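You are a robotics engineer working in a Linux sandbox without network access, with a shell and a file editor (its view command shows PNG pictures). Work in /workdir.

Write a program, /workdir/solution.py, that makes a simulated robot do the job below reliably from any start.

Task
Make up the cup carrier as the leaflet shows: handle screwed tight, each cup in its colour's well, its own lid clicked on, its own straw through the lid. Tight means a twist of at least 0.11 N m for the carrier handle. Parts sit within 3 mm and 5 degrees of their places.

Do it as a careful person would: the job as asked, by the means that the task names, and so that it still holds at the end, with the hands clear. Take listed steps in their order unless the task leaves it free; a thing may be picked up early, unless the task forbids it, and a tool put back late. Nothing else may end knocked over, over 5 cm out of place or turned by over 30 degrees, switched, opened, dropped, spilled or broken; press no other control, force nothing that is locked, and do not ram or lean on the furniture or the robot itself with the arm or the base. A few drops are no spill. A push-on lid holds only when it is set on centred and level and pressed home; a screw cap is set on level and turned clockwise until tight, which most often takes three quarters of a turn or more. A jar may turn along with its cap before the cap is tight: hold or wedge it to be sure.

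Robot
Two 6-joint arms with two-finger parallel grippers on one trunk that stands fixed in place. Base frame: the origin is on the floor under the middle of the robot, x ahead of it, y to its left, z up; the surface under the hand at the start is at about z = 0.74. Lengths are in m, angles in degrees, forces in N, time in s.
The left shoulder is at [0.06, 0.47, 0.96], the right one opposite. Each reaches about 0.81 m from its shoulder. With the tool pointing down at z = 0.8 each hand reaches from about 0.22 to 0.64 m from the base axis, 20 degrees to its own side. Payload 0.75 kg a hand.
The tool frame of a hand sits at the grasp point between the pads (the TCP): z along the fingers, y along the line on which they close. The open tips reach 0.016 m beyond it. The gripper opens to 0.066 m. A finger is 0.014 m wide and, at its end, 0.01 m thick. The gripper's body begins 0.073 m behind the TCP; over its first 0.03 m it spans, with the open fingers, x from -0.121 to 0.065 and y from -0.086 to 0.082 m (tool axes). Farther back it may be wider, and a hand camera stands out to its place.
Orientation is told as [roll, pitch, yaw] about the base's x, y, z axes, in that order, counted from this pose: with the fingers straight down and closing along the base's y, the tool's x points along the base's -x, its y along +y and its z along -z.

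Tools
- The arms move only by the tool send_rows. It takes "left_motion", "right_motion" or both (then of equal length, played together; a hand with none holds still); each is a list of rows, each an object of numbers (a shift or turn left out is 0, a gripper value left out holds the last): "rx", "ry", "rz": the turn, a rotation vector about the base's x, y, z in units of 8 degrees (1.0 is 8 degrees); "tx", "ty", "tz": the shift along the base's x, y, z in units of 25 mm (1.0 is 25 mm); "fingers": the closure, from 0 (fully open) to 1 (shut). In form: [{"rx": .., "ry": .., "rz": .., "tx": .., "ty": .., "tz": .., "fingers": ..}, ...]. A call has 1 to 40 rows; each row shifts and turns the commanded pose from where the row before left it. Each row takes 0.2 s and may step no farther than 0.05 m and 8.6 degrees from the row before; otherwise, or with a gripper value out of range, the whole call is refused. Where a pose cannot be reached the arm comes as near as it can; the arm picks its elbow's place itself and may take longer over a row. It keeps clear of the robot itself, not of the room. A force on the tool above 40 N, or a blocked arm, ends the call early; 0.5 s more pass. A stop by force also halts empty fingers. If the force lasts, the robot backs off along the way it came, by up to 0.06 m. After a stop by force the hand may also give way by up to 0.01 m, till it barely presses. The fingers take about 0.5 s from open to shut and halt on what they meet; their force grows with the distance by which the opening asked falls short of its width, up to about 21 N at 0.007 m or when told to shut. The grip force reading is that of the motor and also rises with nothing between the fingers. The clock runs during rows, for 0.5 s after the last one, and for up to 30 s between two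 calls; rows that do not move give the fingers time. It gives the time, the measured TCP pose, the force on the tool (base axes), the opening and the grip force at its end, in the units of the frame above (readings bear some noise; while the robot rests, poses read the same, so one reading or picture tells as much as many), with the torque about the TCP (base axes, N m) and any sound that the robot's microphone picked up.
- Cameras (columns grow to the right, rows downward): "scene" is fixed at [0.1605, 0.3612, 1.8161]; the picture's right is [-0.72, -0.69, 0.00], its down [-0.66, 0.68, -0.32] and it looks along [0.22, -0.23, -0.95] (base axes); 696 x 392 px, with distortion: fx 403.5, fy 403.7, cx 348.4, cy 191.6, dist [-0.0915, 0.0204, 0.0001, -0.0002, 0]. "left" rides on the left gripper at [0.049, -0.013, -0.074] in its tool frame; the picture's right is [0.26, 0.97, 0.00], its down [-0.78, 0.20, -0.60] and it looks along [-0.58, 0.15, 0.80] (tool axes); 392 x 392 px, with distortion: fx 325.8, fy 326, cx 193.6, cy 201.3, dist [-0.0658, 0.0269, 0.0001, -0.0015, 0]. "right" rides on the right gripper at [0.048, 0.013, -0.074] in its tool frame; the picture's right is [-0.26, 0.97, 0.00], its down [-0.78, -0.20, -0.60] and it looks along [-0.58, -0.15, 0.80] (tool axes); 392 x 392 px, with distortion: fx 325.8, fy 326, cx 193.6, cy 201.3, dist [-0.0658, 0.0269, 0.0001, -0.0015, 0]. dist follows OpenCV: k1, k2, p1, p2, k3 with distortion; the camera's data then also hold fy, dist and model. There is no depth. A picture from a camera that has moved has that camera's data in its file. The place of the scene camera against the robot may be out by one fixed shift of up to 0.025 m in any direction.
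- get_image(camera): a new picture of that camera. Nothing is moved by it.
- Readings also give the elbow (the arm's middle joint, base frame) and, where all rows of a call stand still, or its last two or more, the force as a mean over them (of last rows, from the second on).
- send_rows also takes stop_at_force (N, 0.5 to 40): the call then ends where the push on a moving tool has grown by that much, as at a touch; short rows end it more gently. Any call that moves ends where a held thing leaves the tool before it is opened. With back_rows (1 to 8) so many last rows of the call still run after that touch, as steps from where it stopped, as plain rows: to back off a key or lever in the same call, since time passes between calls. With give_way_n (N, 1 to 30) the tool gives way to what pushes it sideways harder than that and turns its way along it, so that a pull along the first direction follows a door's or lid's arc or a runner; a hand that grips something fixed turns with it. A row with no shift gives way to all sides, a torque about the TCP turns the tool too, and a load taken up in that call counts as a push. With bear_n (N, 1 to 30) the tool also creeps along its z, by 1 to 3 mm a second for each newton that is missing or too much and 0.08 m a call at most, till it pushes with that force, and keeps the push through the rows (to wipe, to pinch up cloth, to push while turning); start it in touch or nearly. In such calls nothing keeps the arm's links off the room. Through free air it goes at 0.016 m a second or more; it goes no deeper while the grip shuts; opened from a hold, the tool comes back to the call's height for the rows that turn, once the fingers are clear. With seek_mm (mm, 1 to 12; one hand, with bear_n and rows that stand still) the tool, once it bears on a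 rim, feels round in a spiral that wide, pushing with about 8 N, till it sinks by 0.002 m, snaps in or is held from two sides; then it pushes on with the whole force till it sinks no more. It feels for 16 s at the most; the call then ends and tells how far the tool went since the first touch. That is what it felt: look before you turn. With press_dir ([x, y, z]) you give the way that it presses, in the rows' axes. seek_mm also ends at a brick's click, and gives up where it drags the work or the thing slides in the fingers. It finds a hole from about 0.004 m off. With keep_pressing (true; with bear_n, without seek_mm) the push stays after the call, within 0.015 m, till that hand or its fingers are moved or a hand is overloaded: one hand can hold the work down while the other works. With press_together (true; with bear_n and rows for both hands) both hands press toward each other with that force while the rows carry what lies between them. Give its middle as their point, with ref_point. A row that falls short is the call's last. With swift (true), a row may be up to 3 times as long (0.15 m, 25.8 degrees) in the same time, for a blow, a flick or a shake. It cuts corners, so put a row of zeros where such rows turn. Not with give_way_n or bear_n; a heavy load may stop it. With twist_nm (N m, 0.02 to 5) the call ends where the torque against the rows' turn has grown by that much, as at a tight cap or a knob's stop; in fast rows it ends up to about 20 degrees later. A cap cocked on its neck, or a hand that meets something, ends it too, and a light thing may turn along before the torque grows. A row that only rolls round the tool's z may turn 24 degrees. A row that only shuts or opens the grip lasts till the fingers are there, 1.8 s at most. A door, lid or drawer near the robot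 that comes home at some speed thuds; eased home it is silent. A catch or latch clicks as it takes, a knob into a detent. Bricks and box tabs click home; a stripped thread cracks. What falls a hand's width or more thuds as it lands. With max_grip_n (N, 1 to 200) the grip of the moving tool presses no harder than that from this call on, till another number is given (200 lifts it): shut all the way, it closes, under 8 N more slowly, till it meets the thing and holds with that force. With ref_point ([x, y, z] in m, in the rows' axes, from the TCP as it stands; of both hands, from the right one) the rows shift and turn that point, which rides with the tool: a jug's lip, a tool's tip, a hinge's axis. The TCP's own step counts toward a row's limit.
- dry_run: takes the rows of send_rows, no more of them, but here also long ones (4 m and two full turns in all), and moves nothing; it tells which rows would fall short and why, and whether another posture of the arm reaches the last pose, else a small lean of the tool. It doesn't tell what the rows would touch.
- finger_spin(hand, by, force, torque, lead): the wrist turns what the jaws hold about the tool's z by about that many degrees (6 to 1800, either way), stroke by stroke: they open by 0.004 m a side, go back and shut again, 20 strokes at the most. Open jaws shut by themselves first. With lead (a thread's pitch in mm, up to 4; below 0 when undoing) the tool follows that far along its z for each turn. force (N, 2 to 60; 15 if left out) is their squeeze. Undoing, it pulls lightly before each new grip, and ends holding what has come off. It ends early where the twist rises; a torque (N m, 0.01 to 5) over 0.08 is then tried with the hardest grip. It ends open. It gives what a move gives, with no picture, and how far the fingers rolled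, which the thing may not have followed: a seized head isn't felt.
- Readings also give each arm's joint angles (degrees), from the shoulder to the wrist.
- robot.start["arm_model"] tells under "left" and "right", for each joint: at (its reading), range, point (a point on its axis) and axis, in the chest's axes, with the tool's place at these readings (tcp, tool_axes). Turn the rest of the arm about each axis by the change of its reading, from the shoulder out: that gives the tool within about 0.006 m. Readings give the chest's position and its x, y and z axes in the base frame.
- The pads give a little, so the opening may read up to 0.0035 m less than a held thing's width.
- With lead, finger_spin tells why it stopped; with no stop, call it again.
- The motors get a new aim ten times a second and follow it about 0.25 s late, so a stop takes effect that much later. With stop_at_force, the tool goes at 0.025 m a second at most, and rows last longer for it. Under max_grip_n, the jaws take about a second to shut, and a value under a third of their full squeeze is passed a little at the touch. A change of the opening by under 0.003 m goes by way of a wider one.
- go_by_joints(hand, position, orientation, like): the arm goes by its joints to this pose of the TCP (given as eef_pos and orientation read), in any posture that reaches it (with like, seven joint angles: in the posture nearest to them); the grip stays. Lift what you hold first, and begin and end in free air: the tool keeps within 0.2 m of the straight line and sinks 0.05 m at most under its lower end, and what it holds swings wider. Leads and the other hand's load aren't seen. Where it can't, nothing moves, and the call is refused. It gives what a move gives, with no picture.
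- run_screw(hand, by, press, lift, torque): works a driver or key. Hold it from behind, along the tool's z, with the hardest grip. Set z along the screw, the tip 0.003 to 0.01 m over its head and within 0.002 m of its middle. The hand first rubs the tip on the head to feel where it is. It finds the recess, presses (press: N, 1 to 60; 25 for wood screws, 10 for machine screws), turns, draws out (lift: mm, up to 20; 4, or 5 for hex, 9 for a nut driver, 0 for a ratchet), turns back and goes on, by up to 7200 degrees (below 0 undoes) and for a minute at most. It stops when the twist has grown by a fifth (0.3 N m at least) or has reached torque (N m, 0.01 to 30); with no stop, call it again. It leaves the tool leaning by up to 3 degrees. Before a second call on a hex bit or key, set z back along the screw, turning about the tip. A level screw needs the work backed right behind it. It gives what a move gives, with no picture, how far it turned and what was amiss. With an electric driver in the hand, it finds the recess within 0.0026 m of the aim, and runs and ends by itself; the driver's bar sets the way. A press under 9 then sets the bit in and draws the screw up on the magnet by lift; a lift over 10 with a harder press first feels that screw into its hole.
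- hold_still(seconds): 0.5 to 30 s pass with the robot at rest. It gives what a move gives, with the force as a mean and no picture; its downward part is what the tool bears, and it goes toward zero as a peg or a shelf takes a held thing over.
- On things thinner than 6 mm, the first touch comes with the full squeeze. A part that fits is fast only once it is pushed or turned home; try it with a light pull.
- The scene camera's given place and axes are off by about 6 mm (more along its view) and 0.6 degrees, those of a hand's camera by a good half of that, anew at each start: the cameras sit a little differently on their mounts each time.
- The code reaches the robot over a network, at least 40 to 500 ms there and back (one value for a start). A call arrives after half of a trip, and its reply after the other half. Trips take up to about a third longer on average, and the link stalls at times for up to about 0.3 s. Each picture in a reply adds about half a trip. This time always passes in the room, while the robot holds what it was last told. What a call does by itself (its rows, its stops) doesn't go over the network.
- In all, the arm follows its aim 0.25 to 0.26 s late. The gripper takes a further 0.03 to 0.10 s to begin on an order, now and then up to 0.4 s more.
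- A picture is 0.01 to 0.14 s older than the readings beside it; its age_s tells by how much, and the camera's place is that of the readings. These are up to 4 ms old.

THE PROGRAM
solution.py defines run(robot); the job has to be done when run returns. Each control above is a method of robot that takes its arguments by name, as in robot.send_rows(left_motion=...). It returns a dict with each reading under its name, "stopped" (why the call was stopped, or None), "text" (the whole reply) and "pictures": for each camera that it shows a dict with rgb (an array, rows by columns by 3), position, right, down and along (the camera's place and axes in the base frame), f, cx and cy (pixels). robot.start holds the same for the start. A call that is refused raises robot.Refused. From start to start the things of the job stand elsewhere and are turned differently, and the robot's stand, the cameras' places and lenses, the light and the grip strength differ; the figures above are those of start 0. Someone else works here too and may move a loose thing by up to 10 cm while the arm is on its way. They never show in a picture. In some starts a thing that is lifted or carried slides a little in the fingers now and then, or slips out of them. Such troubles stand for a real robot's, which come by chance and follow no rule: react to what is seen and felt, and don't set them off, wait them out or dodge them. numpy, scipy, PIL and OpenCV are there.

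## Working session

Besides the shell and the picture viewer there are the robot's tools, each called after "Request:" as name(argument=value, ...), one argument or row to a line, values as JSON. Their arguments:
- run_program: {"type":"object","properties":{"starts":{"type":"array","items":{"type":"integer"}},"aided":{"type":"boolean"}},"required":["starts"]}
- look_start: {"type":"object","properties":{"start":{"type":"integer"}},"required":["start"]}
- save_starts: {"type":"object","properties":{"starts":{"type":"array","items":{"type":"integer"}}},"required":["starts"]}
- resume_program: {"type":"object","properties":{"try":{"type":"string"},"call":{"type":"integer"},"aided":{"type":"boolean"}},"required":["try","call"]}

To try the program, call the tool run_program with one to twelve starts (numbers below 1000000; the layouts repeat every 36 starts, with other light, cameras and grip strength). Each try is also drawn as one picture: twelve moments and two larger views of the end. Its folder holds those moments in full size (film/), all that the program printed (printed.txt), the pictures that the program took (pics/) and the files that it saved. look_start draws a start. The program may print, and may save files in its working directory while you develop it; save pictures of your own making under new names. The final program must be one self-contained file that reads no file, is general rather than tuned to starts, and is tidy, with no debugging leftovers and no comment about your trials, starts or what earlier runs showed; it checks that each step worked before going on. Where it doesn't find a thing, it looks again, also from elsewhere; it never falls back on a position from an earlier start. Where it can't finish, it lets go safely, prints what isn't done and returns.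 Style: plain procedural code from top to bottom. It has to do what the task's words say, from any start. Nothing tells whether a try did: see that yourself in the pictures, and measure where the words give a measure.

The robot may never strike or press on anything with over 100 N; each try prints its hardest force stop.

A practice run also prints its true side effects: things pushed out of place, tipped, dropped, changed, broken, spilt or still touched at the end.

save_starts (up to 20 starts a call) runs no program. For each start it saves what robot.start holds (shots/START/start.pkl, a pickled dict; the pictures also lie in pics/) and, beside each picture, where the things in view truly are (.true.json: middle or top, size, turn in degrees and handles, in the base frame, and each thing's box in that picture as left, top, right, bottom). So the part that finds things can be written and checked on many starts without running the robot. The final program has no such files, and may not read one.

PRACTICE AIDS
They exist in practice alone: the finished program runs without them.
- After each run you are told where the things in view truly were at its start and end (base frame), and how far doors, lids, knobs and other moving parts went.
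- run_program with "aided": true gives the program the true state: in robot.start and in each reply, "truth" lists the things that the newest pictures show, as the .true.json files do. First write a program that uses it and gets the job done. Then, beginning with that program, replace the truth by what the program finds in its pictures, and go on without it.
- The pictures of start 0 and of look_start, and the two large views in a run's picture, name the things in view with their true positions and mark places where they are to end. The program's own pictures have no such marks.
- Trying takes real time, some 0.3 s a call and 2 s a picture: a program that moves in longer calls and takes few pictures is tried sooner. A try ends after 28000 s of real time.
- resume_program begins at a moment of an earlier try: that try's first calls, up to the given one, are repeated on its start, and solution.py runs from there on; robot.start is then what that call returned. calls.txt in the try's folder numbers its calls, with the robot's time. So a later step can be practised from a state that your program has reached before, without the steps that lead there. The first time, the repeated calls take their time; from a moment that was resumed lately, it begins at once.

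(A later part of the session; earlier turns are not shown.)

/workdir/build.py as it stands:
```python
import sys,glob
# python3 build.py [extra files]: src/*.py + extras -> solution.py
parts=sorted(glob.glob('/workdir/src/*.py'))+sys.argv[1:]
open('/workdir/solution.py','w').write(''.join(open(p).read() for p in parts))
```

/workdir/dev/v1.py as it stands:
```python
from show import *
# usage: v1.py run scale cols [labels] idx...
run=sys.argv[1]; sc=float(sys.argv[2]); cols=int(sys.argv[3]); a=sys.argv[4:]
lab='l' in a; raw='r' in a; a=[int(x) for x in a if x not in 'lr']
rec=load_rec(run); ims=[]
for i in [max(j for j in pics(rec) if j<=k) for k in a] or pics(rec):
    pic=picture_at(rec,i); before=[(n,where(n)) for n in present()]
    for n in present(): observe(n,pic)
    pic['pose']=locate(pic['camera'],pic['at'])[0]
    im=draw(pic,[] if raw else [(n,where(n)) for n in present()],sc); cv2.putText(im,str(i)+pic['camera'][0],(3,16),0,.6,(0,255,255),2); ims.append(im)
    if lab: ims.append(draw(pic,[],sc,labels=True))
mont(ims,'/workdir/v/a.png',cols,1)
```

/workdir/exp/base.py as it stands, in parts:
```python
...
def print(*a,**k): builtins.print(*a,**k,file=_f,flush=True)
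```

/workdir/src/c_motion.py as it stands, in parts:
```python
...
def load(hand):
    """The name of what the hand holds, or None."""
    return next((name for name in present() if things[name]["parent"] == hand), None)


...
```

```bash
cd /workdir; grep "==\|HEARD\|STOP\|ARMPRESS" runs/025_start20/log.txt | grep -v plan_stroke | cut -c1-140
```

```text
[56 174s] == survey missing []
[56 175s] == plan_step 0 handle
[66 208s] == close_on right handle h181 t-60 gap 30.7 q [ 46.  37.  78. -61.  80. -66.]
[83 252s] == hover handle in carrier: [ 2.   1.6 38.2] tilt 0.2 q [ 46.  46.  56.  48.  30. 123.]
[84 255s] == lower 5.5: 6.0 handle in carrier: [-1.7  1.5 19.5] tilt 0.2
[86 257s] == press 5.5 handle in carrier: [ 0.3  0.5 19. ] tilt 0.4
[93 270s] == install DONE handle in carrier: [-0.8  0.7 19.3] tilt 0.3 | [490.   97.6 860.2] err [7.  1.6 2.2] tilt 0.3/0 yaw 153.0 age 0
[102 294s] STOP stopped in row 30 (left hand): the torque grew by the amount asked; the commanded pose is now the measured one
[107 302s] == stroke along 3 pried 0 total 138 handle in carrier: [-1.2  1.1 18.6] tilt 0.4 | [489.2  96.  763.6] err [8.2 2.  0.6] tilt 0.1
[122 336s] == stroke along 4 pried 0 total 287 handle in carrier: [-2.8  3.1 17.7] tilt 1.1 | [484.7  93.7 763.5] err [ 3.7 -0.3  0.5] tilt 
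[130 364s] STOP stopped in row 28 (left hand): the torque grew by the amount asked; the commanded pose is now the measured one
[135 371s] == stroke along 3 pried 0 total 409 handle in carrier: [-2.2  3.7 17.2] tilt 1.2 | [481.2  91.8 763.4] err [8.2 1.8 0.4] tilt 0.1
[149 406s] == stroke along 4 pried 0 total 542 handle in carrier: [-3.1  3.5 16.8] tilt 1.3 | [476.7  89.2 763.4] err [ 3.7 -0.8  0.4] tilt 
[159 430s] STOP stopped in row 21 (left hand): the torque grew by the amount asked; the commanded pose is now the measured one
[164 440s] == stroke along 4 pried 0 total 653 handle in carrier: [-1.7  1.3 16.6] tilt 0.7 | [471.   87.5 763.5] err [ 3.  -0.5  0.5] tilt 
[173 467s] STOP stopped in row 28 (left hand): the torque grew by the amount asked; the commanded pose is now the measured one
[178 476s] == stroke along 3 pried 0 total 788 handle in carrier: [-3.2  3.1 16. ] tilt 1.3 | [468.1  86.  763.4] err [ 5.1 -0.   0.4] tilt 
[188 502s] STOP stopped in row 29 (left hand): the torque grew by the amount asked; the commanded pose is now the measured one
[193 511s] == stroke along 1 pried 0 total 927 handle in carrier: [-1.9  1.6 15.8] tilt 0.9 | [467.9  86.  763.6] err [8.9 1.  0.6] tilt 0.1
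[202 534s] STOP stopped in row 29 (left hand): the torque grew by the amount asked; the commanded pose is now the measured one
[207 543s] == stroke along 1 pried 0 total 1075 handle in carrier: [-2.   1.4 15. ] tilt 0.9 | [467.6  87.  763.5] err [8.6 2.  0.5] tilt 0.
[216 563s] STOP stopped in row 15 (left hand): the torque grew by the amount asked; the commanded pose is now the measured one
[221 571s] == stroke along 16 pried 0 total 1119 handle in carrier: [-0.3  3.7 14.2] tilt 1.3 | [471.8  99.5 763.4] err [6.8 2.5 0.4] tilt 0
[230 589s] STOP stopped in row 7 (left hand): the torque grew by the amount asked; the commanded pose is now the measured one
[235 599s] == stroke along 17 pried 1 total 1142 handle in carrier: [-0.6  3.2 13.9] tilt 1.1 | [483.  113.1 763.2] err [10.   2.1  0.2] til
[235 600s] == plan_step 0 red cup
[243 615s] == close_on left red cup h110 t-15 gap 50.2 q [ -0.  30.  86.  -9.  77. -29.]
[255 656s] == hover red cup in carrier: [-53.6 -31.2  54.6] tilt 0.4 q [ -30.   28.   80.  -12.   61. -136.]
[256 661s] == lower 23.5: 23.5 red cup in carrier: [-54.7 -30.9  37. ] tilt 0.1
[257 663s] == lower 0.0: 2.4 red cup in carrier: [-53.9 -30.   15.9] tilt 0.1
[265 680s] == install DONE red cup in carrier: [-53.5 -30.4  16. ] tilt 0.2 | [489.9 173.1 815.8] err [6.9 1.1 2.8] tilt 0.5/0 yaw -39.0 age
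[265 682s] == plan_step 0 green cup
[273 701s] == close_on left green cup h111 t-45 gap 50.4 q [  -3.   43.   73.  -45.   28. -119.]
[284 741s] == hover green cup in carrier: [ 55.  -31.8  55.7] tilt 0.3 q [-63.  32.  84.  51.  67.  72.]
[285 744s] == lower 23.5: 24.3 green cup in carrier: [ 54.8 -31.5  37.8] tilt 0.1
[286 747s] == lower 0.0: 1.6 green cup in carrier: [ 54.  -31.2  15.1] tilt 0.0
[294 762s] == install DONE green cup in carrier: [ 55.8 -31.8  15. ] tilt 1.2 | [420.4  89.8 815.5] err [4.4 0.8 2.5] tilt 1.2/0 yaw -179.0 
[294 765s] == plan_step 80 blue cup
[307 797s] == stroke along 78 pried 0 total 1143 handle in carrier: [-2.5 -1.6 13.7] tilt 0.9 | [495.3 110.5 764.3] err [7.3 2.5 1.3] tilt 0
[316 814s] == close_on left blue cup h110 t-30 gap 50.3 q [ -5.  35.  81. -29.  74. -63.]
[330 855s] == hover blue cup in carrier: [-0.  62.5 55.5] tilt 0.1 q [-52.  36.  69.  25.  59. 115.]
[331 859s] == lower 23.5: 23.8 blue cup in carrier: [-0.1 62.  37.3] tilt 0.1
[332 862s] == lower 0.0: 3.1 blue cup in carrier: [-1.6 60.8 16.6] tilt 0.4
[340 876s] == install DONE blue cup in carrier: [-1.4 63.8 13.8] tilt 0.5 | [466.6  53.1 814.8] err [7.6 1.1 1.8] tilt 0.9/0 yaw -50.0 age 0
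[340 881s] == plan_step 0 blue lid
[349 906s] == close_on right blue lid h24 t40 gap 19.9 q [ 26.  42.  96. -68.  34. 108.]
[359 940s] == hover blue lid in blue cup: [ -0.1   0.8 129.3] tilt 0.5 q [53. 40. 66. -7. 33. 10.]
[360 943s] == lower 1.0: 4.7 blue lid in blue cup: [ -0.9   0.9 116.4] tilt 0.4
[361 946s] == lower -1.0: 1.2 blue lid in blue cup: [  0.1   0.8 112.9] tilt 0.3
[362 949s] HEARD snap
[363 951s] == press -0.2 blue lid in blue cup: [  2.2   0.5 111.5] tilt 0.7
[370 963s] == install DONE blue lid in blue cup: [  0.4   0.7 111.2] tilt 1.1 | [465.8  52.4 877.5] err [6.8 0.4 1.5] tilt 1.1/0 yaw 73.0 ag
[370 970s] == plan_step 0 red lid
[379 994s] == close_on left red lid h24 t-40 gap 18.8 q [-14.  39.  98. -35.  68. -39.]
[387 1021s] == hover red lid in red cup: [ -0.2   0.2 127.4] tilt 0.3 q [ -24.   44.   59.  -40.   65. -101.]
[388 1025s] == lower 1.0: 1.2 red lid in red cup: [ -0.8  -0.  112.9] tilt 0.1
[389 1028s] HEARD snap
[390 1029s] == press -1.1 red lid in red cup: [  0.6   4.2 110.6] tilt 3.7
[397 1045s] == install DONE red lid in red cup: [ -0.8   2.  111.3] tilt 1.8 | [555.2 111.4 877.8] err [6.2 1.4 1.8] tilt 1.6/0 yaw 110.0 ag
[397 1049s] == plan_step 0 green lid
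[405 1068s] == close_on left green lid h24 t-30 gap 20.7 q [ -61.   56.   59.  -11.   38. -158.]
[413 1103s] == hover green lid in green cup: [ -0.5   1.  128.5] tilt 0.1 q [ -30.   19.   97.  -26.   44. -126.]
[414 1106s] == lower 1.0: 1.7 green lid in green cup: [ -0.4   0.3 113.4] tilt 0.3
[415 1110s] HEARD snap
[416 1111s] == press -0.6 green lid in green cup: [  0.3  -2.9 111.1] tilt 1.3
[423 1125s] == install DONE green lid in green cup: [  0.4  -1.1 111.5] tilt 1.5 | [460.5 161.6 877.8] err [5.5 0.6 1.8] tilt 1.3/0 yaw -108
[423 1127s] == plan_step 0 blue straw
[432 1147s] == close_on right blue straw h160 t-60 gap 6.6 q [ 57.  36.  85. -72.  59. -69.]
[441 1175s] == hover blue straw in blue lid: [ 0.5 -0.1 32.3] tilt 0.5 q [  63.   35.   58.  -53.   50. -114.]
[442 1178s] == lower 121.0: 121.3 blue straw in blue lid: [-0.8  0.6 13.3] tilt 0.3
[443 1187s] == lower 0.0: 1.0 blue straw in blue lid: [   0.6    0.6 -107. ] tilt 0.2
[451 1202s] == install DONE blue straw in blue lid: [   0.5    1.2 -106.9] tilt 0.5 | [466.6  54.  847.8] err [6.6 1.  1.8] tilt 0.7/0 yaw -
[451 1212s] == plan_step 120 red straw
[464 1252s] == stroke along 101 pried 0 total 1146 handle in carrier: [ 0.3 -0.9 15.2] tilt 0.5 | [497.7 106.7 764. ] err [6.7 1.7 1. ] tilt
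[474 1272s] == close_on right red straw h160 t-60 gap 6.9 q [ 54.  40.  78. -62.  78. -64.]
[484 1308s] == hover red straw in red lid: [ 1.3  0.7 32.6] tilt 0.2 q [ 42.  35.  57.  43.  44. 126.]
[485 1310s] == lower 121.0: 124.9 red straw in red lid: [ 0.5  1.  16.9] tilt 0.3
[486 1316s] == lower 0.0: 0.7 red straw in red lid: [  -0.5    0.7 -107.3] tilt 0.2
[494 1330s] == install DONE red straw in red lid: [  -1.1    1.2 -106.8] tilt 0.7 | [487.1  44.8 847.9] err [6.1 1.8 1.9] tilt 0.6/0 yaw 24.
[494 1335s] == plan_step 120 green straw
[508 1367s] == stroke along 113 pried 0 total 1153 handle in carrier: [ 0.1  3.2 13.6] tilt 0.6 | [495.6 103.4 764.4] err [5.6 2.4 1.4] tilt
[522 1386s] == close_on right green straw h160 t-60 gap 6.4 q [22. 40. 77. 75. 43. 80.]
[533 1420s] == hover green straw in green lid: [ 0.4 -0.3 32.4] tilt 0.2 q [  58.   35.   57.  -47.   45. -122.]
[534 1423s] == lower 121.0: 122.7 green straw in green lid: [ 0.   0.5 14.7] tilt 0.2
[535 1433s] == lower 0.0: 1.2 green straw in green lid: [   1.1   -0.7 -106.8] tilt 0.2
[543 1450s] == install DONE green straw in green lid: [   1.6   -0.3 -106.8] tilt 0.6 | [494.6  38.9 847.8] err [6.6 0.9 2.8] tilt 0.0/0 yaw
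[556 1492s] == look_again missing [] done 9
[556 1494s] == plan_step 0 red cup
[559 1504s] == SETBACK in close_on the red cup is not where it was
[571 1543s] == look_again missing [] done 9
[571 1544s] == plan_step 0 red cup
[574 1553s] == SETBACK in close_on the red cup is not where it was
[586 1592s] == look_again missing [] done 9
[586 1594s] == plan_step 0 red cup
[589 1603s] == SETBACK in close_on the red cup is not where it was
[601 1642s] == look_again missing [] done 8
[601 1642s] == plan_step 0 red cup
[614 1665s] == close_on left red cup h87 t-60 gap 47.6 q [-25.  32. 110. -94.  43. -47.]
[628 1719s] == hover red cup in carrier: [-53.  -31.6  56.8] tilt 0.7 q [-60.  37.  91.  64.  69.  58.]
[629 1722s] == lower 23.5: 37.1 red cup in carrier: [-47.6 -29.4  50.6] tilt 1.4
[630 1725s] == lower 20.5: 36.7 red cup in carrier: [-45.3 -29.3  50.2] tilt 2.0
[631 1727s] == lower 42.5: 43.7 red cup in carrier: [-50.7 -32.4  57.2] tilt 0.8
[636 1734s] == hover red cup in carrier: [-52.9 -31.7  56.1] tilt 0.5 q [-60.  36.  93.  65.  67.  58.]
[637 1737s] == lower 23.5: 36.6 red cup in carrier: [-49.1 -30.5  50.1] tilt 1.2
[638 1739s] == lower 20.5: 36.6 red cup in carrier: [-46.2 -30.3  50.1] tilt 1.9
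[639 1741s] == lower 42.5: 44.5 red cup in carrier: [-50.9 -31.4  58. ] tilt 0.8
[651 1774s] == hover red cup in carrier: [-53.3 -30.6  56.9] tilt 0.3 q [-60.  35.  95.  67.  64.  57.]
[652 1778s] == lower 23.5: 36.0 red cup in carrier: [-49.5 -29.5  49.5] tilt 1.3
[653 1781s] == lower 20.5: 35.9 red cup in carrier: [-47.7 -29.4  49.4] tilt 1.7
[654 1783s] == lower 42.5: 43.0 red cup in carrier: [-51.7 -31.9  56.5] tilt 0.4
[657 1788s] == hover red cup in carrier: [-53.  -31.9  57.1] tilt 0.3 q [-60.  33.  98.  69.  61.  57.]
[658 1791s] == lower 23.5: 36.7 red cup in carrier: [-48.  -30.   50.2] tilt 1.4
[659 1794s] == lower 20.5: 24.5 red cup in carrier: [-47.1 -34.9  38. ] tilt 1.6
[660 1797s] == lower 0.0: 5.2 red cup in carrier: [-46.3 -35.   18.7] tilt 1.4
[668 1810s] == SETBACK in install the red cup does not sit right
[681 1848s] == look_again missing [] done 7
[681 1849s] == plan_step 0 red cup
[684 1857s] == SETBACK in close_on the red cup is not where it was
[696 1895s] == look_again missing [] done 7
[696 1896s] == plan_step 0 red cup
[699 1906s] == SETBACK in close_on the red cup is not where it was
[711 1952s] == look_again missing [] done 6
[711 1952s] == plan_step 0 red cup
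[714 1965s] == SETBACK in close_on the red cup is not where it was
[726 2014s] == look_again missing [] done 5
[726 2014s] == plan_step 0 red cup
[729 2023s] == SETBACK in close_on the red cup is not where it was
```

```bash
cd /workdir; cat > dev/t43.py <<'E'
import sys,pickle,numpy as np
rec=pickle.load(open('/workdir/runs/%s/rec.pkl'%sys.argv[1],'rb')); lo=int(sys.argv[2]); step=int(sys.argv[3])
k=0
for i,e in enumerate(rec):
    if e['name']=='get_image' and i>=lo and e['r'].get('truth'):
        k+=1
        if k%step==0:
            print(i+1,' '.join('%s%s t%s'%(t['name'][-5:],np.round(np.array(t['centre'])*1e3).astype(int).tolist(),t['tilt']) for t in e['r']['truth'] if any(w in t['name'] for w in sys.argv[4:])))
E
python3 dev/t43.py 025_start20 450 4 straw | cut -c1-150; sed -n '/^\[54[4-9] /p;/^\[55[0-6] /p' runs/025_start20/log.txt | grep "red cup" | cut -c1-150; grep -A12 "CHECKPOINT survey" -B14 runs/025_start20/log.txt | grep "None" | cut -c1-120
```

```text
464 straw[488, -175, 835] t0 straw[580, -113, 835] t0 straw[442, 144, 846] t0
479 straw[482, 44, 996] t1 straw[580, -113, 835] t0 straw[442, 144, 846] t0
492 straw[481, 43, 846] t0 straw[580, -113, 835] t0 straw[442, 144, 846] t0
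507 straw[437, 133, 846] t0 straw[580, -113, 835] t0 straw[544, 132, 846] t0
524 straw[437, 133, 846] t0 straw[583, -112, 891] t0 straw[544, 132, 846] t0
539 straw[437, 133, 846] t0 straw[488, 38, 845] t0 straw[544, 132, 846] t0
549 straw[437, 133, 846] t0 straw[488, 38, 845] t0 straw[544, 132, 846] t0
559 straw[437, 133, 846] t0 straw[488, 38, 845] t0 straw[544, 132, 846] t0
569 straw[437, 133, 846] t0 straw[488, 38, 845] t0 straw[544, 132, 846] t0
579 straw[437, 133, 846] t0 straw[488, 38, 845] t0 straw[544, 132, 846] t0
589 straw[437, 133, 846] t0 straw[488, 38, 845] t0 straw[544, 132, 846] t0
599 straw[437, 133, 846] t0 straw[488, 38, 845] t0 straw[544, 132, 846] t0
616 straw[438, 133, 877] t1 straw[488, 38, 845] t0 straw[544, 132, 846] t0
628 straw[441, 146, 882] t7 straw[488, 38, 845] t0 straw[544, 132, 846] t0
644 straw[444, 144, 885] t8 straw[488, 38, 845] t0 straw[544, 132, 846] t0
664 straw[441, 136, 845] t7 straw[488, 38, 845] t0 straw[544, 132, 846] t0
674 straw[441, 136, 845] t7 straw[488, 38, 845] t0 straw[544, 132, 846] t0
684 straw[441, 136, 845] t7 straw[488, 38, 845] t0 straw[544, 132, 846] t0
694 straw[441, 136, 845] t7 straw[488, 38, 845] t0 straw[544, 132, 846] t0
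704 straw[441, 136, 845] t7 straw[488, 38, 845] t0 straw[544, 132, 846] t0
714 straw[441, 136, 845] t7 straw[488, 38, 845] t0 straw[544, 132, 846] t0
724 straw[441, 136, 845] t7 straw[488, 38, 845] t0 straw[544, 132, 846] t0
[556 1491s]     obs left  red cup True 0.86/22 [438.7 134.  810.5] err [ 0.7  1.  -2.5] tilt 1.9/0 yaw 28.0 age 0
[556 1491s]     obs right red cup True 0.83/24 [444.8 135.9 804.5] err [ 6.8  2.9 -8.5] tilt 1.7/0 yaw 28.0 age 0
[556 1492s]    red cup None [444.3 135.5 806.2] err [ 6.3  2.5 -6.8] tilt 2.1/0 yaw 28.0 age 0
[556 1492s]    red lid red cup [442.8 134.8 877.7] err [4.8 1.8 1.7] tilt 1.1/0 yaw -103.0 age 0
[556 1494s] == plan_step 0 red cup
[56 174s]    carrier None [490.7  97.7 763.5] err [7.7 1.7 0.5] tilt 0.1/0 yaw -79.0 age 0
[56 174s]    handle None [ 525.  -237.5  850.3] err [ 7.  -0.5  2.3] tilt 0.6/0 yaw 35.0 age 0
[56 174s]    tray None [541.9 665.5 757.2] err [6.9 5.5 2.2] tilt 0.8/0 yaw -90.0 age 15
[56 174s]    red cup None [485.5 440.1 807.5] err [6.5 4.1 0.5] tilt 0.5/0 yaw -117.0 age 0
[56 174s]    red lid None [395.8 270.4 758.5] err [ 6.8  2.4 -0.5] tilt 0.0/0 yaw 70.0 age 0
[56 174s]    red straw None [ 495.9 -175.   836.5] err [7.9 0.  1.5] tilt 0.4/0 yaw -92.0 age 0
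[56 174s]    green cup None [705.2 365.9 800.9] err [8.2 3.9 1.9] tilt 0.5/0 yaw 128.0 age 0
[56 174s]    green lid None [ 353.5 -115.7  758.6] err [ 7.5  0.3 -0.4] tilt 0.5/0 yaw -115.0 age 0
[56 174s]    green straw None [ 588.5 -112.3  837.1] err [8.5 0.7 2.1] tilt 0.3/0 yaw -92.0 age 0
[56 174s]    blue cup None [515.6 332.5 807.9] err [6.6 2.5 0.9] tilt 0.4/0 yaw -163.0 age 0
[56 174s]    blue lid None [ 586.  -334.6  752.7] err [ 9.  -0.6  1.7] tilt 0.9/0 yaw 3.0 age 0
[56 174s]    blue straw None [ 498.1 -104.7  837.1] err [7.1 0.3 2.1] tilt 0.4/0 yaw -92.0 age 0
```

```bash
cd /workdir; python3 build.py; cd dev; python3 v1.py 025_start20 1.5 3 546 548 551 553 556 729
```

```text
(no output)
```

View /workdir/v/a.png

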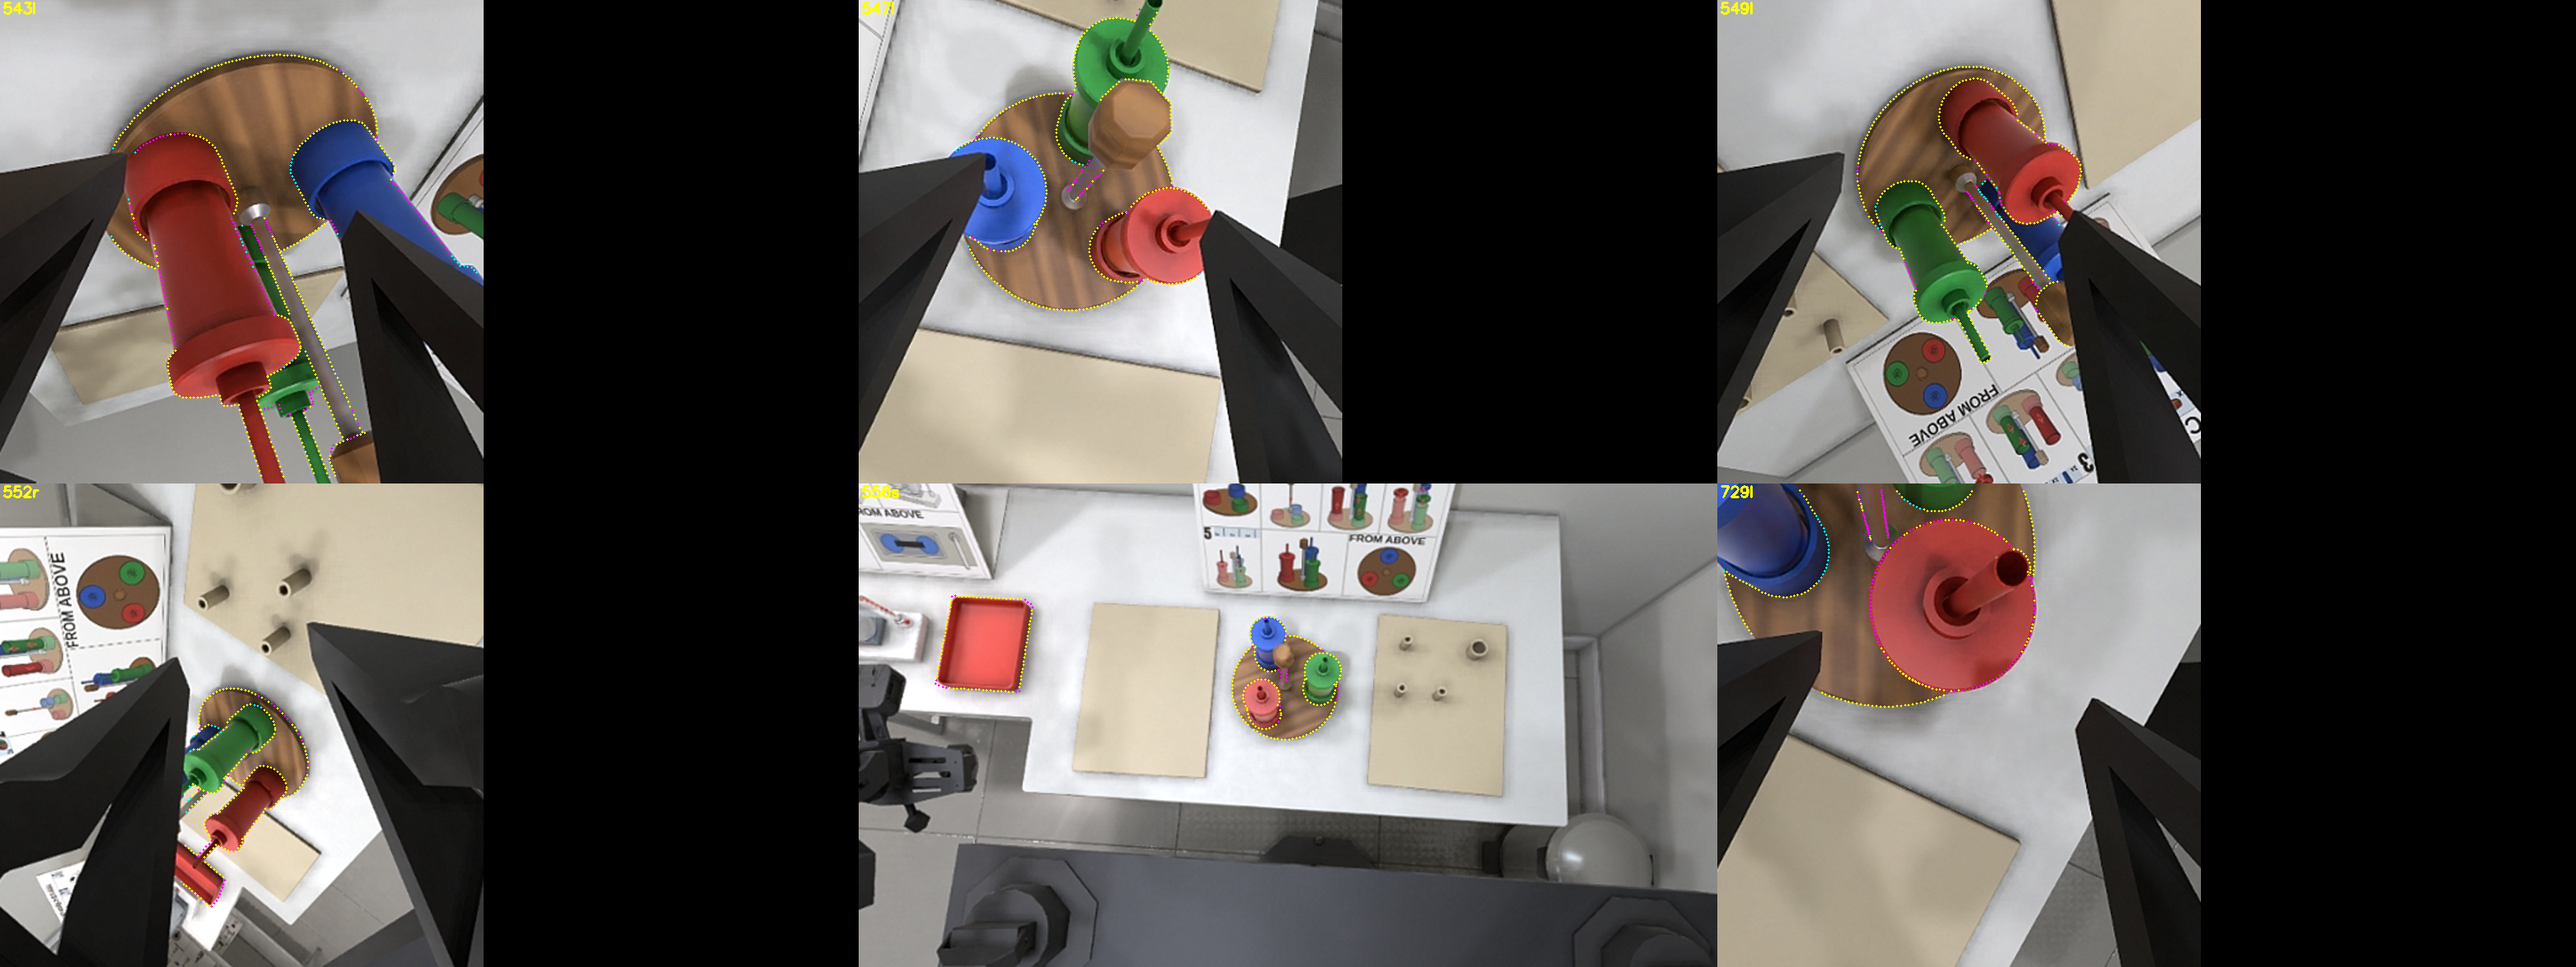

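```bash
cd /workdir; sed -n '/^\[259 /,/^\[288 /p' runs/025_start62/log.txt | grep "red cup\|carrier\|move" | cut -c1-170 | head -70; cd dev;  python3 v1.py 025_start62 1.5 3 263 265 274 280 283 286
```

```text
[259 628s] == close_on left red cup h110 t-15 gap 50.3 q [-11.  31.  85. -12.  74. -42.]
[260 629s]   move left 4 err [-1.07  0.72  0.58] dq [-0.01 -0.34  0.42  0.17 -0.2   0.04] q [-11.  28.  83. -11.  79. -43.] F [1.5, 0.3, -0.4]
[261 630s]     obs left  red cup True 0.90/125 [482.4 344.5 840.8] err [ 4.4 -3.5  2.8] tilt 0.8/0 yaw -167.0 age 0
[262 641s]   move left 37 err [-1.45  1.16 -0.99] dq [ 0.08 -0.07  0.23 -0.42  0.11  0.34] q [-53.   6. 113.   9.  48. 145.] F [-1.7, 2.2, -3.0]
[263 642s]     obs left  carrier True 0.96/118 [361.8 115.6 763.9] err [ 4.8 -3.4  0.9] tilt 0.3/0 yaw -84.0 age 0
[263 643s]     obs left  red cup True 0.99/104 [323.7 168.  858.3] err [ 6.7 -3.   2.3] tilt 1.8/1 yaw -45.0 age 0
[264 646s]   move left 1 err [-0.89  0.02 -0.52] dq [-0.02 -0.04  0.15 -0.19 -0.09  0.06] q [-52.   8. 112.   8.  50. 146.] F [-0.2, 0.0, 0.0]
[265 646s]     obs left  carrier True 0.95/130 [362.  115.5 764. ] err [ 5.  -3.5  1. ] tilt 0.3/0 yaw -84.0 age 0
[265 647s]     obs left  red cup True 1.00/97 [323.8 166.1 855.3] err [ 6.8 -2.9  2.3] tilt 0.1/3 yaw -45.0 age 0
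[265 647s] == hover red cup in carrier: [-54.2 -32.8  55.3] tilt 0.2 q [-52.   8. 112.   8.  50. 146.]
[266 652s]   move left 5 err [ 6.2  -1.44  7.7 ] dq [ 0.45 -0.83 -0.23  0.47 -0.78  0.09] q [-52.   9. 113.   9.  46. 146.] F [2.6, -1.1, 6.6]
[266 652s] == lower 23.5: 31.3 red cup in carrier: [-49.4 -22.7  44.8] tilt 1.9
[267 655s]   move left 3 err [ 7.16 -1.51 10.47] dq [ 0.53 -1.14 -0.36  0.5  -0.64  0.02] q [-52.   9. 113.  10.  46. 145.] F [5.2, -4.3, 12.7]
[267 655s] == lower 20.5: 31.1 red cup in carrier: [-48.8 -21.4  44.6] tilt 2.2
[268 657s]   move left 4 err [-0.69 -0.94 -1.67] dq [-0.26  0.18  0.14  0.3  -0.33 -0.26] q [-53.   8. 111.   9.  50. 146.] F [0.4, -1.1, -1.8]
[268 657s] == lower 42.5: 40.8 red cup in carrier: [-53.4 -31.7  54.3] tilt 0.2
[269 658s]   move left 1 err [ 0.38 -0.83 -0.86] dq [-0.03  0.08  0.12  0.05 -0.48 -0.13] q [-52.   8. 111.   9.  50. 146.] F [1.5, -0.9, -1.3]
[270 659s]   move left 1 err [ 0.06 -0.23 -1.  ] dq [-0.02  0.09  0.11  0.04 -0.27 -0.12] q [-52.   8. 111.   9.  50. 146.] F [-2.8, 2.6, -1.5]
[271 660s]     obs left  carrier True 0.93/122 [362.  115.5 764.1] err [ 5.  -3.5  1.1] tilt 0.3/0 yaw -84.0 age 0
[271 661s]     obs left  red cup True 0.98/86 [320.1 167.7 854.6] err [ 3.1 -1.3  1.6] tilt 5.4/3 yaw -45.0 age 6
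[272 663s]   move left 3 err [-1.32  0.08 -0.85] dq [-0.16 -0.05  0.25  0.08 -0.15 -0.13] q [-54.   6. 115.  14.  44. 140.] F [-0.2, -0.3, -1.5]
[273 665s]   move left 1 err [-0.34  0.48 -0.97] dq [ 0.02 -0.02  0.25  0.02 -0.27  0.07] q [-54.   6. 115.  14.  44. 141.] F [4.5, -5.6, -1.2]
[274 666s]     obs left  carrier True 0.96/117 [362.1 115.5 764.1] err [ 5.1 -3.5  1.1] tilt 0.3/0 yaw -84.0 age 0
[274 666s]     obs left  red cup True 0.97/111 [324.2 166.9 855.5] err [ 7.2 -3.1  1.5] tilt 0.9/3 yaw -45.0 age 0
[274 666s] == hover red cup in carrier: [-55.8 -33.1  55.4] tilt 0.9 q [-54.   6. 115.  14.  44. 141.]
[275 669s]   move left 5 err [ 4.84 -2.76  7.63] dq [ 0.11 -0.59 -0.53  0.8  -0.28 -0.56] q [-54.   7. 117.  17.  40. 138.] F [1.3, -0.1, 6.3]
[275 669s] == lower 23.5: 31.2 red cup in carrier: [-48.9 -24.4  44.7] tilt 1.6
[276 671s]   move left 3 err [ 7.18 -2.52 10.1 ] dq [ 0.54 -0.96 -0.43  0.54 -0.79 -0.43] q [-54.   7. 117.  17.  39. 137.] F [2.8, 0.1, 8.3]
[276 671s] == lower 20.5: 30.7 red cup in carrier: [-47.4 -21.7  44.2] tilt 2.2
[277 674s]   move left 4 err [-1.56  0.46  0.32] dq [-0.22 -0.35  0.47  0.33 -0.29 -0.49] q [-54.   5. 116.  16.  43. 138.] F [1.9, -0.9, 0.9]
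[277 674s] == lower 42.5: 42.8 red cup in carrier: [-54.4 -32.3  56.3] tilt 0.3
[278 676s]     obs left  carrier True 0.97/118 [362.2 115.5 764.2] err [ 5.2 -3.5  1.2] tilt 0.2/0 yaw -84.0 age 0
[278 676s]     obs left  red cup True 0.95/113 [315.6 170.4 854.5] err [-1.4  0.4  0.5] tilt 9.4/3 yaw -45.0 age 4
[279 687s]   move right 24 err [-0.19 -2.78 -1.63] dq [-0.12 -0.27  0.7  -0.14 -0.21  0.08] q [ 50.  44.  83.  74.  59. -36.] F [-0.7, -2.0, -2.5]
[280 688s]     obs right carrier True 0.97/146 [363.4 118.  764.6] err [ 6.4 -1.   1.6] tilt 0.2/0 yaw -84.0 age 0
[280 688s]     obs right red cup True 0.56/42 [316.4 171.3 856. ] err [-0.6  1.3  2. ] tilt 9.6/3 yaw -45.0 age 6
[281 701s]   move right 37 err [-1.74 -0.81 -1.28] dq [ 0.16 -0.03  0.14  0.4   0.13 -0.23] q [ 87.  30.  86. -55.  23. 167.] F [-0.4, 2.6, -1.7]
[282 703s]     obs right carrier True 0.94/230 [365.9 116.4 764.2] err [ 8.9 -2.6  1.2] tilt 0.2/0 yaw -84.0 age 0
[282 703s]     obs right red cup True 0.98/65 [316.7 170.3 856.5] err [ 5.7 -1.7  1.5] tilt 9.0/9 yaw -45.0 age 0
[283 705s]   move left 4 err [-0.79  0.37 -1.01] dq [-0.03  0.01  0.18 -0.04 -0.11  0.06] q [-56.   2. 123.  27.  33. 127.] F [0.5, -0.4, -2.8]
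[284 706s]     obs left  carrier True 0.95/140 [363.1 116.7 764.1] err [ 6.1 -2.3  1.1] tilt 0.3/0 yaw -84.0 age 0
[284 706s]     obs left  red cup True 0.95/123 [328.7 169.5 856.5] err [5.7 0.5 3.5] tilt 1.4/1 yaw -44.0 age 0
[285 709s]   move left 1 err [-0.48 -0.02 -0.78] dq [-0.02 -0.04  0.31  0.24 -0.48 -0.3 ] q [-56.   2. 123.  27.  32. 127.] F [1.9, -2.5, 1.1]
[286 710s]     obs left  carrier True 0.96/139 [362.8 116.7 764.2] err [ 5.8 -2.3  1.2] tilt 0.4/0 yaw -84.0 age 0
[286 710s]     obs left  red cup True 0.96/121 [326.4 166.9 855.6] err [ 3.4 -2.1  2.6] tilt 0.5/1 yaw -44.0 age 2
[286 710s] == hover red cup in carrier: [-53.6 -31.8  55. ] tilt 0.5 q [-55.   2. 123.  27.  32. 127.]
[287 714s]   move left 5 err [-0.67  0.92 -0.81] dq [-0.05 -0.09  0.37  0.51 -0.27 -0.59] q [-56.   4. 125.  30.  29. 123.] F [-0.8, 2.6, -2.0]
[287 714s] == lower 23.5: 22.7 red cup in carrier: [-55.  -31.6  36.2] tilt 0.1
[288 716s]   move left 6 err [1.17 0.22 2.72] dq [ 0.05 -0.39  0.08  0.64 -0.03 -0.69] q [-56.   7. 126.  35.  25. 117.] F [-1.1, 2.9, 1.7]
```

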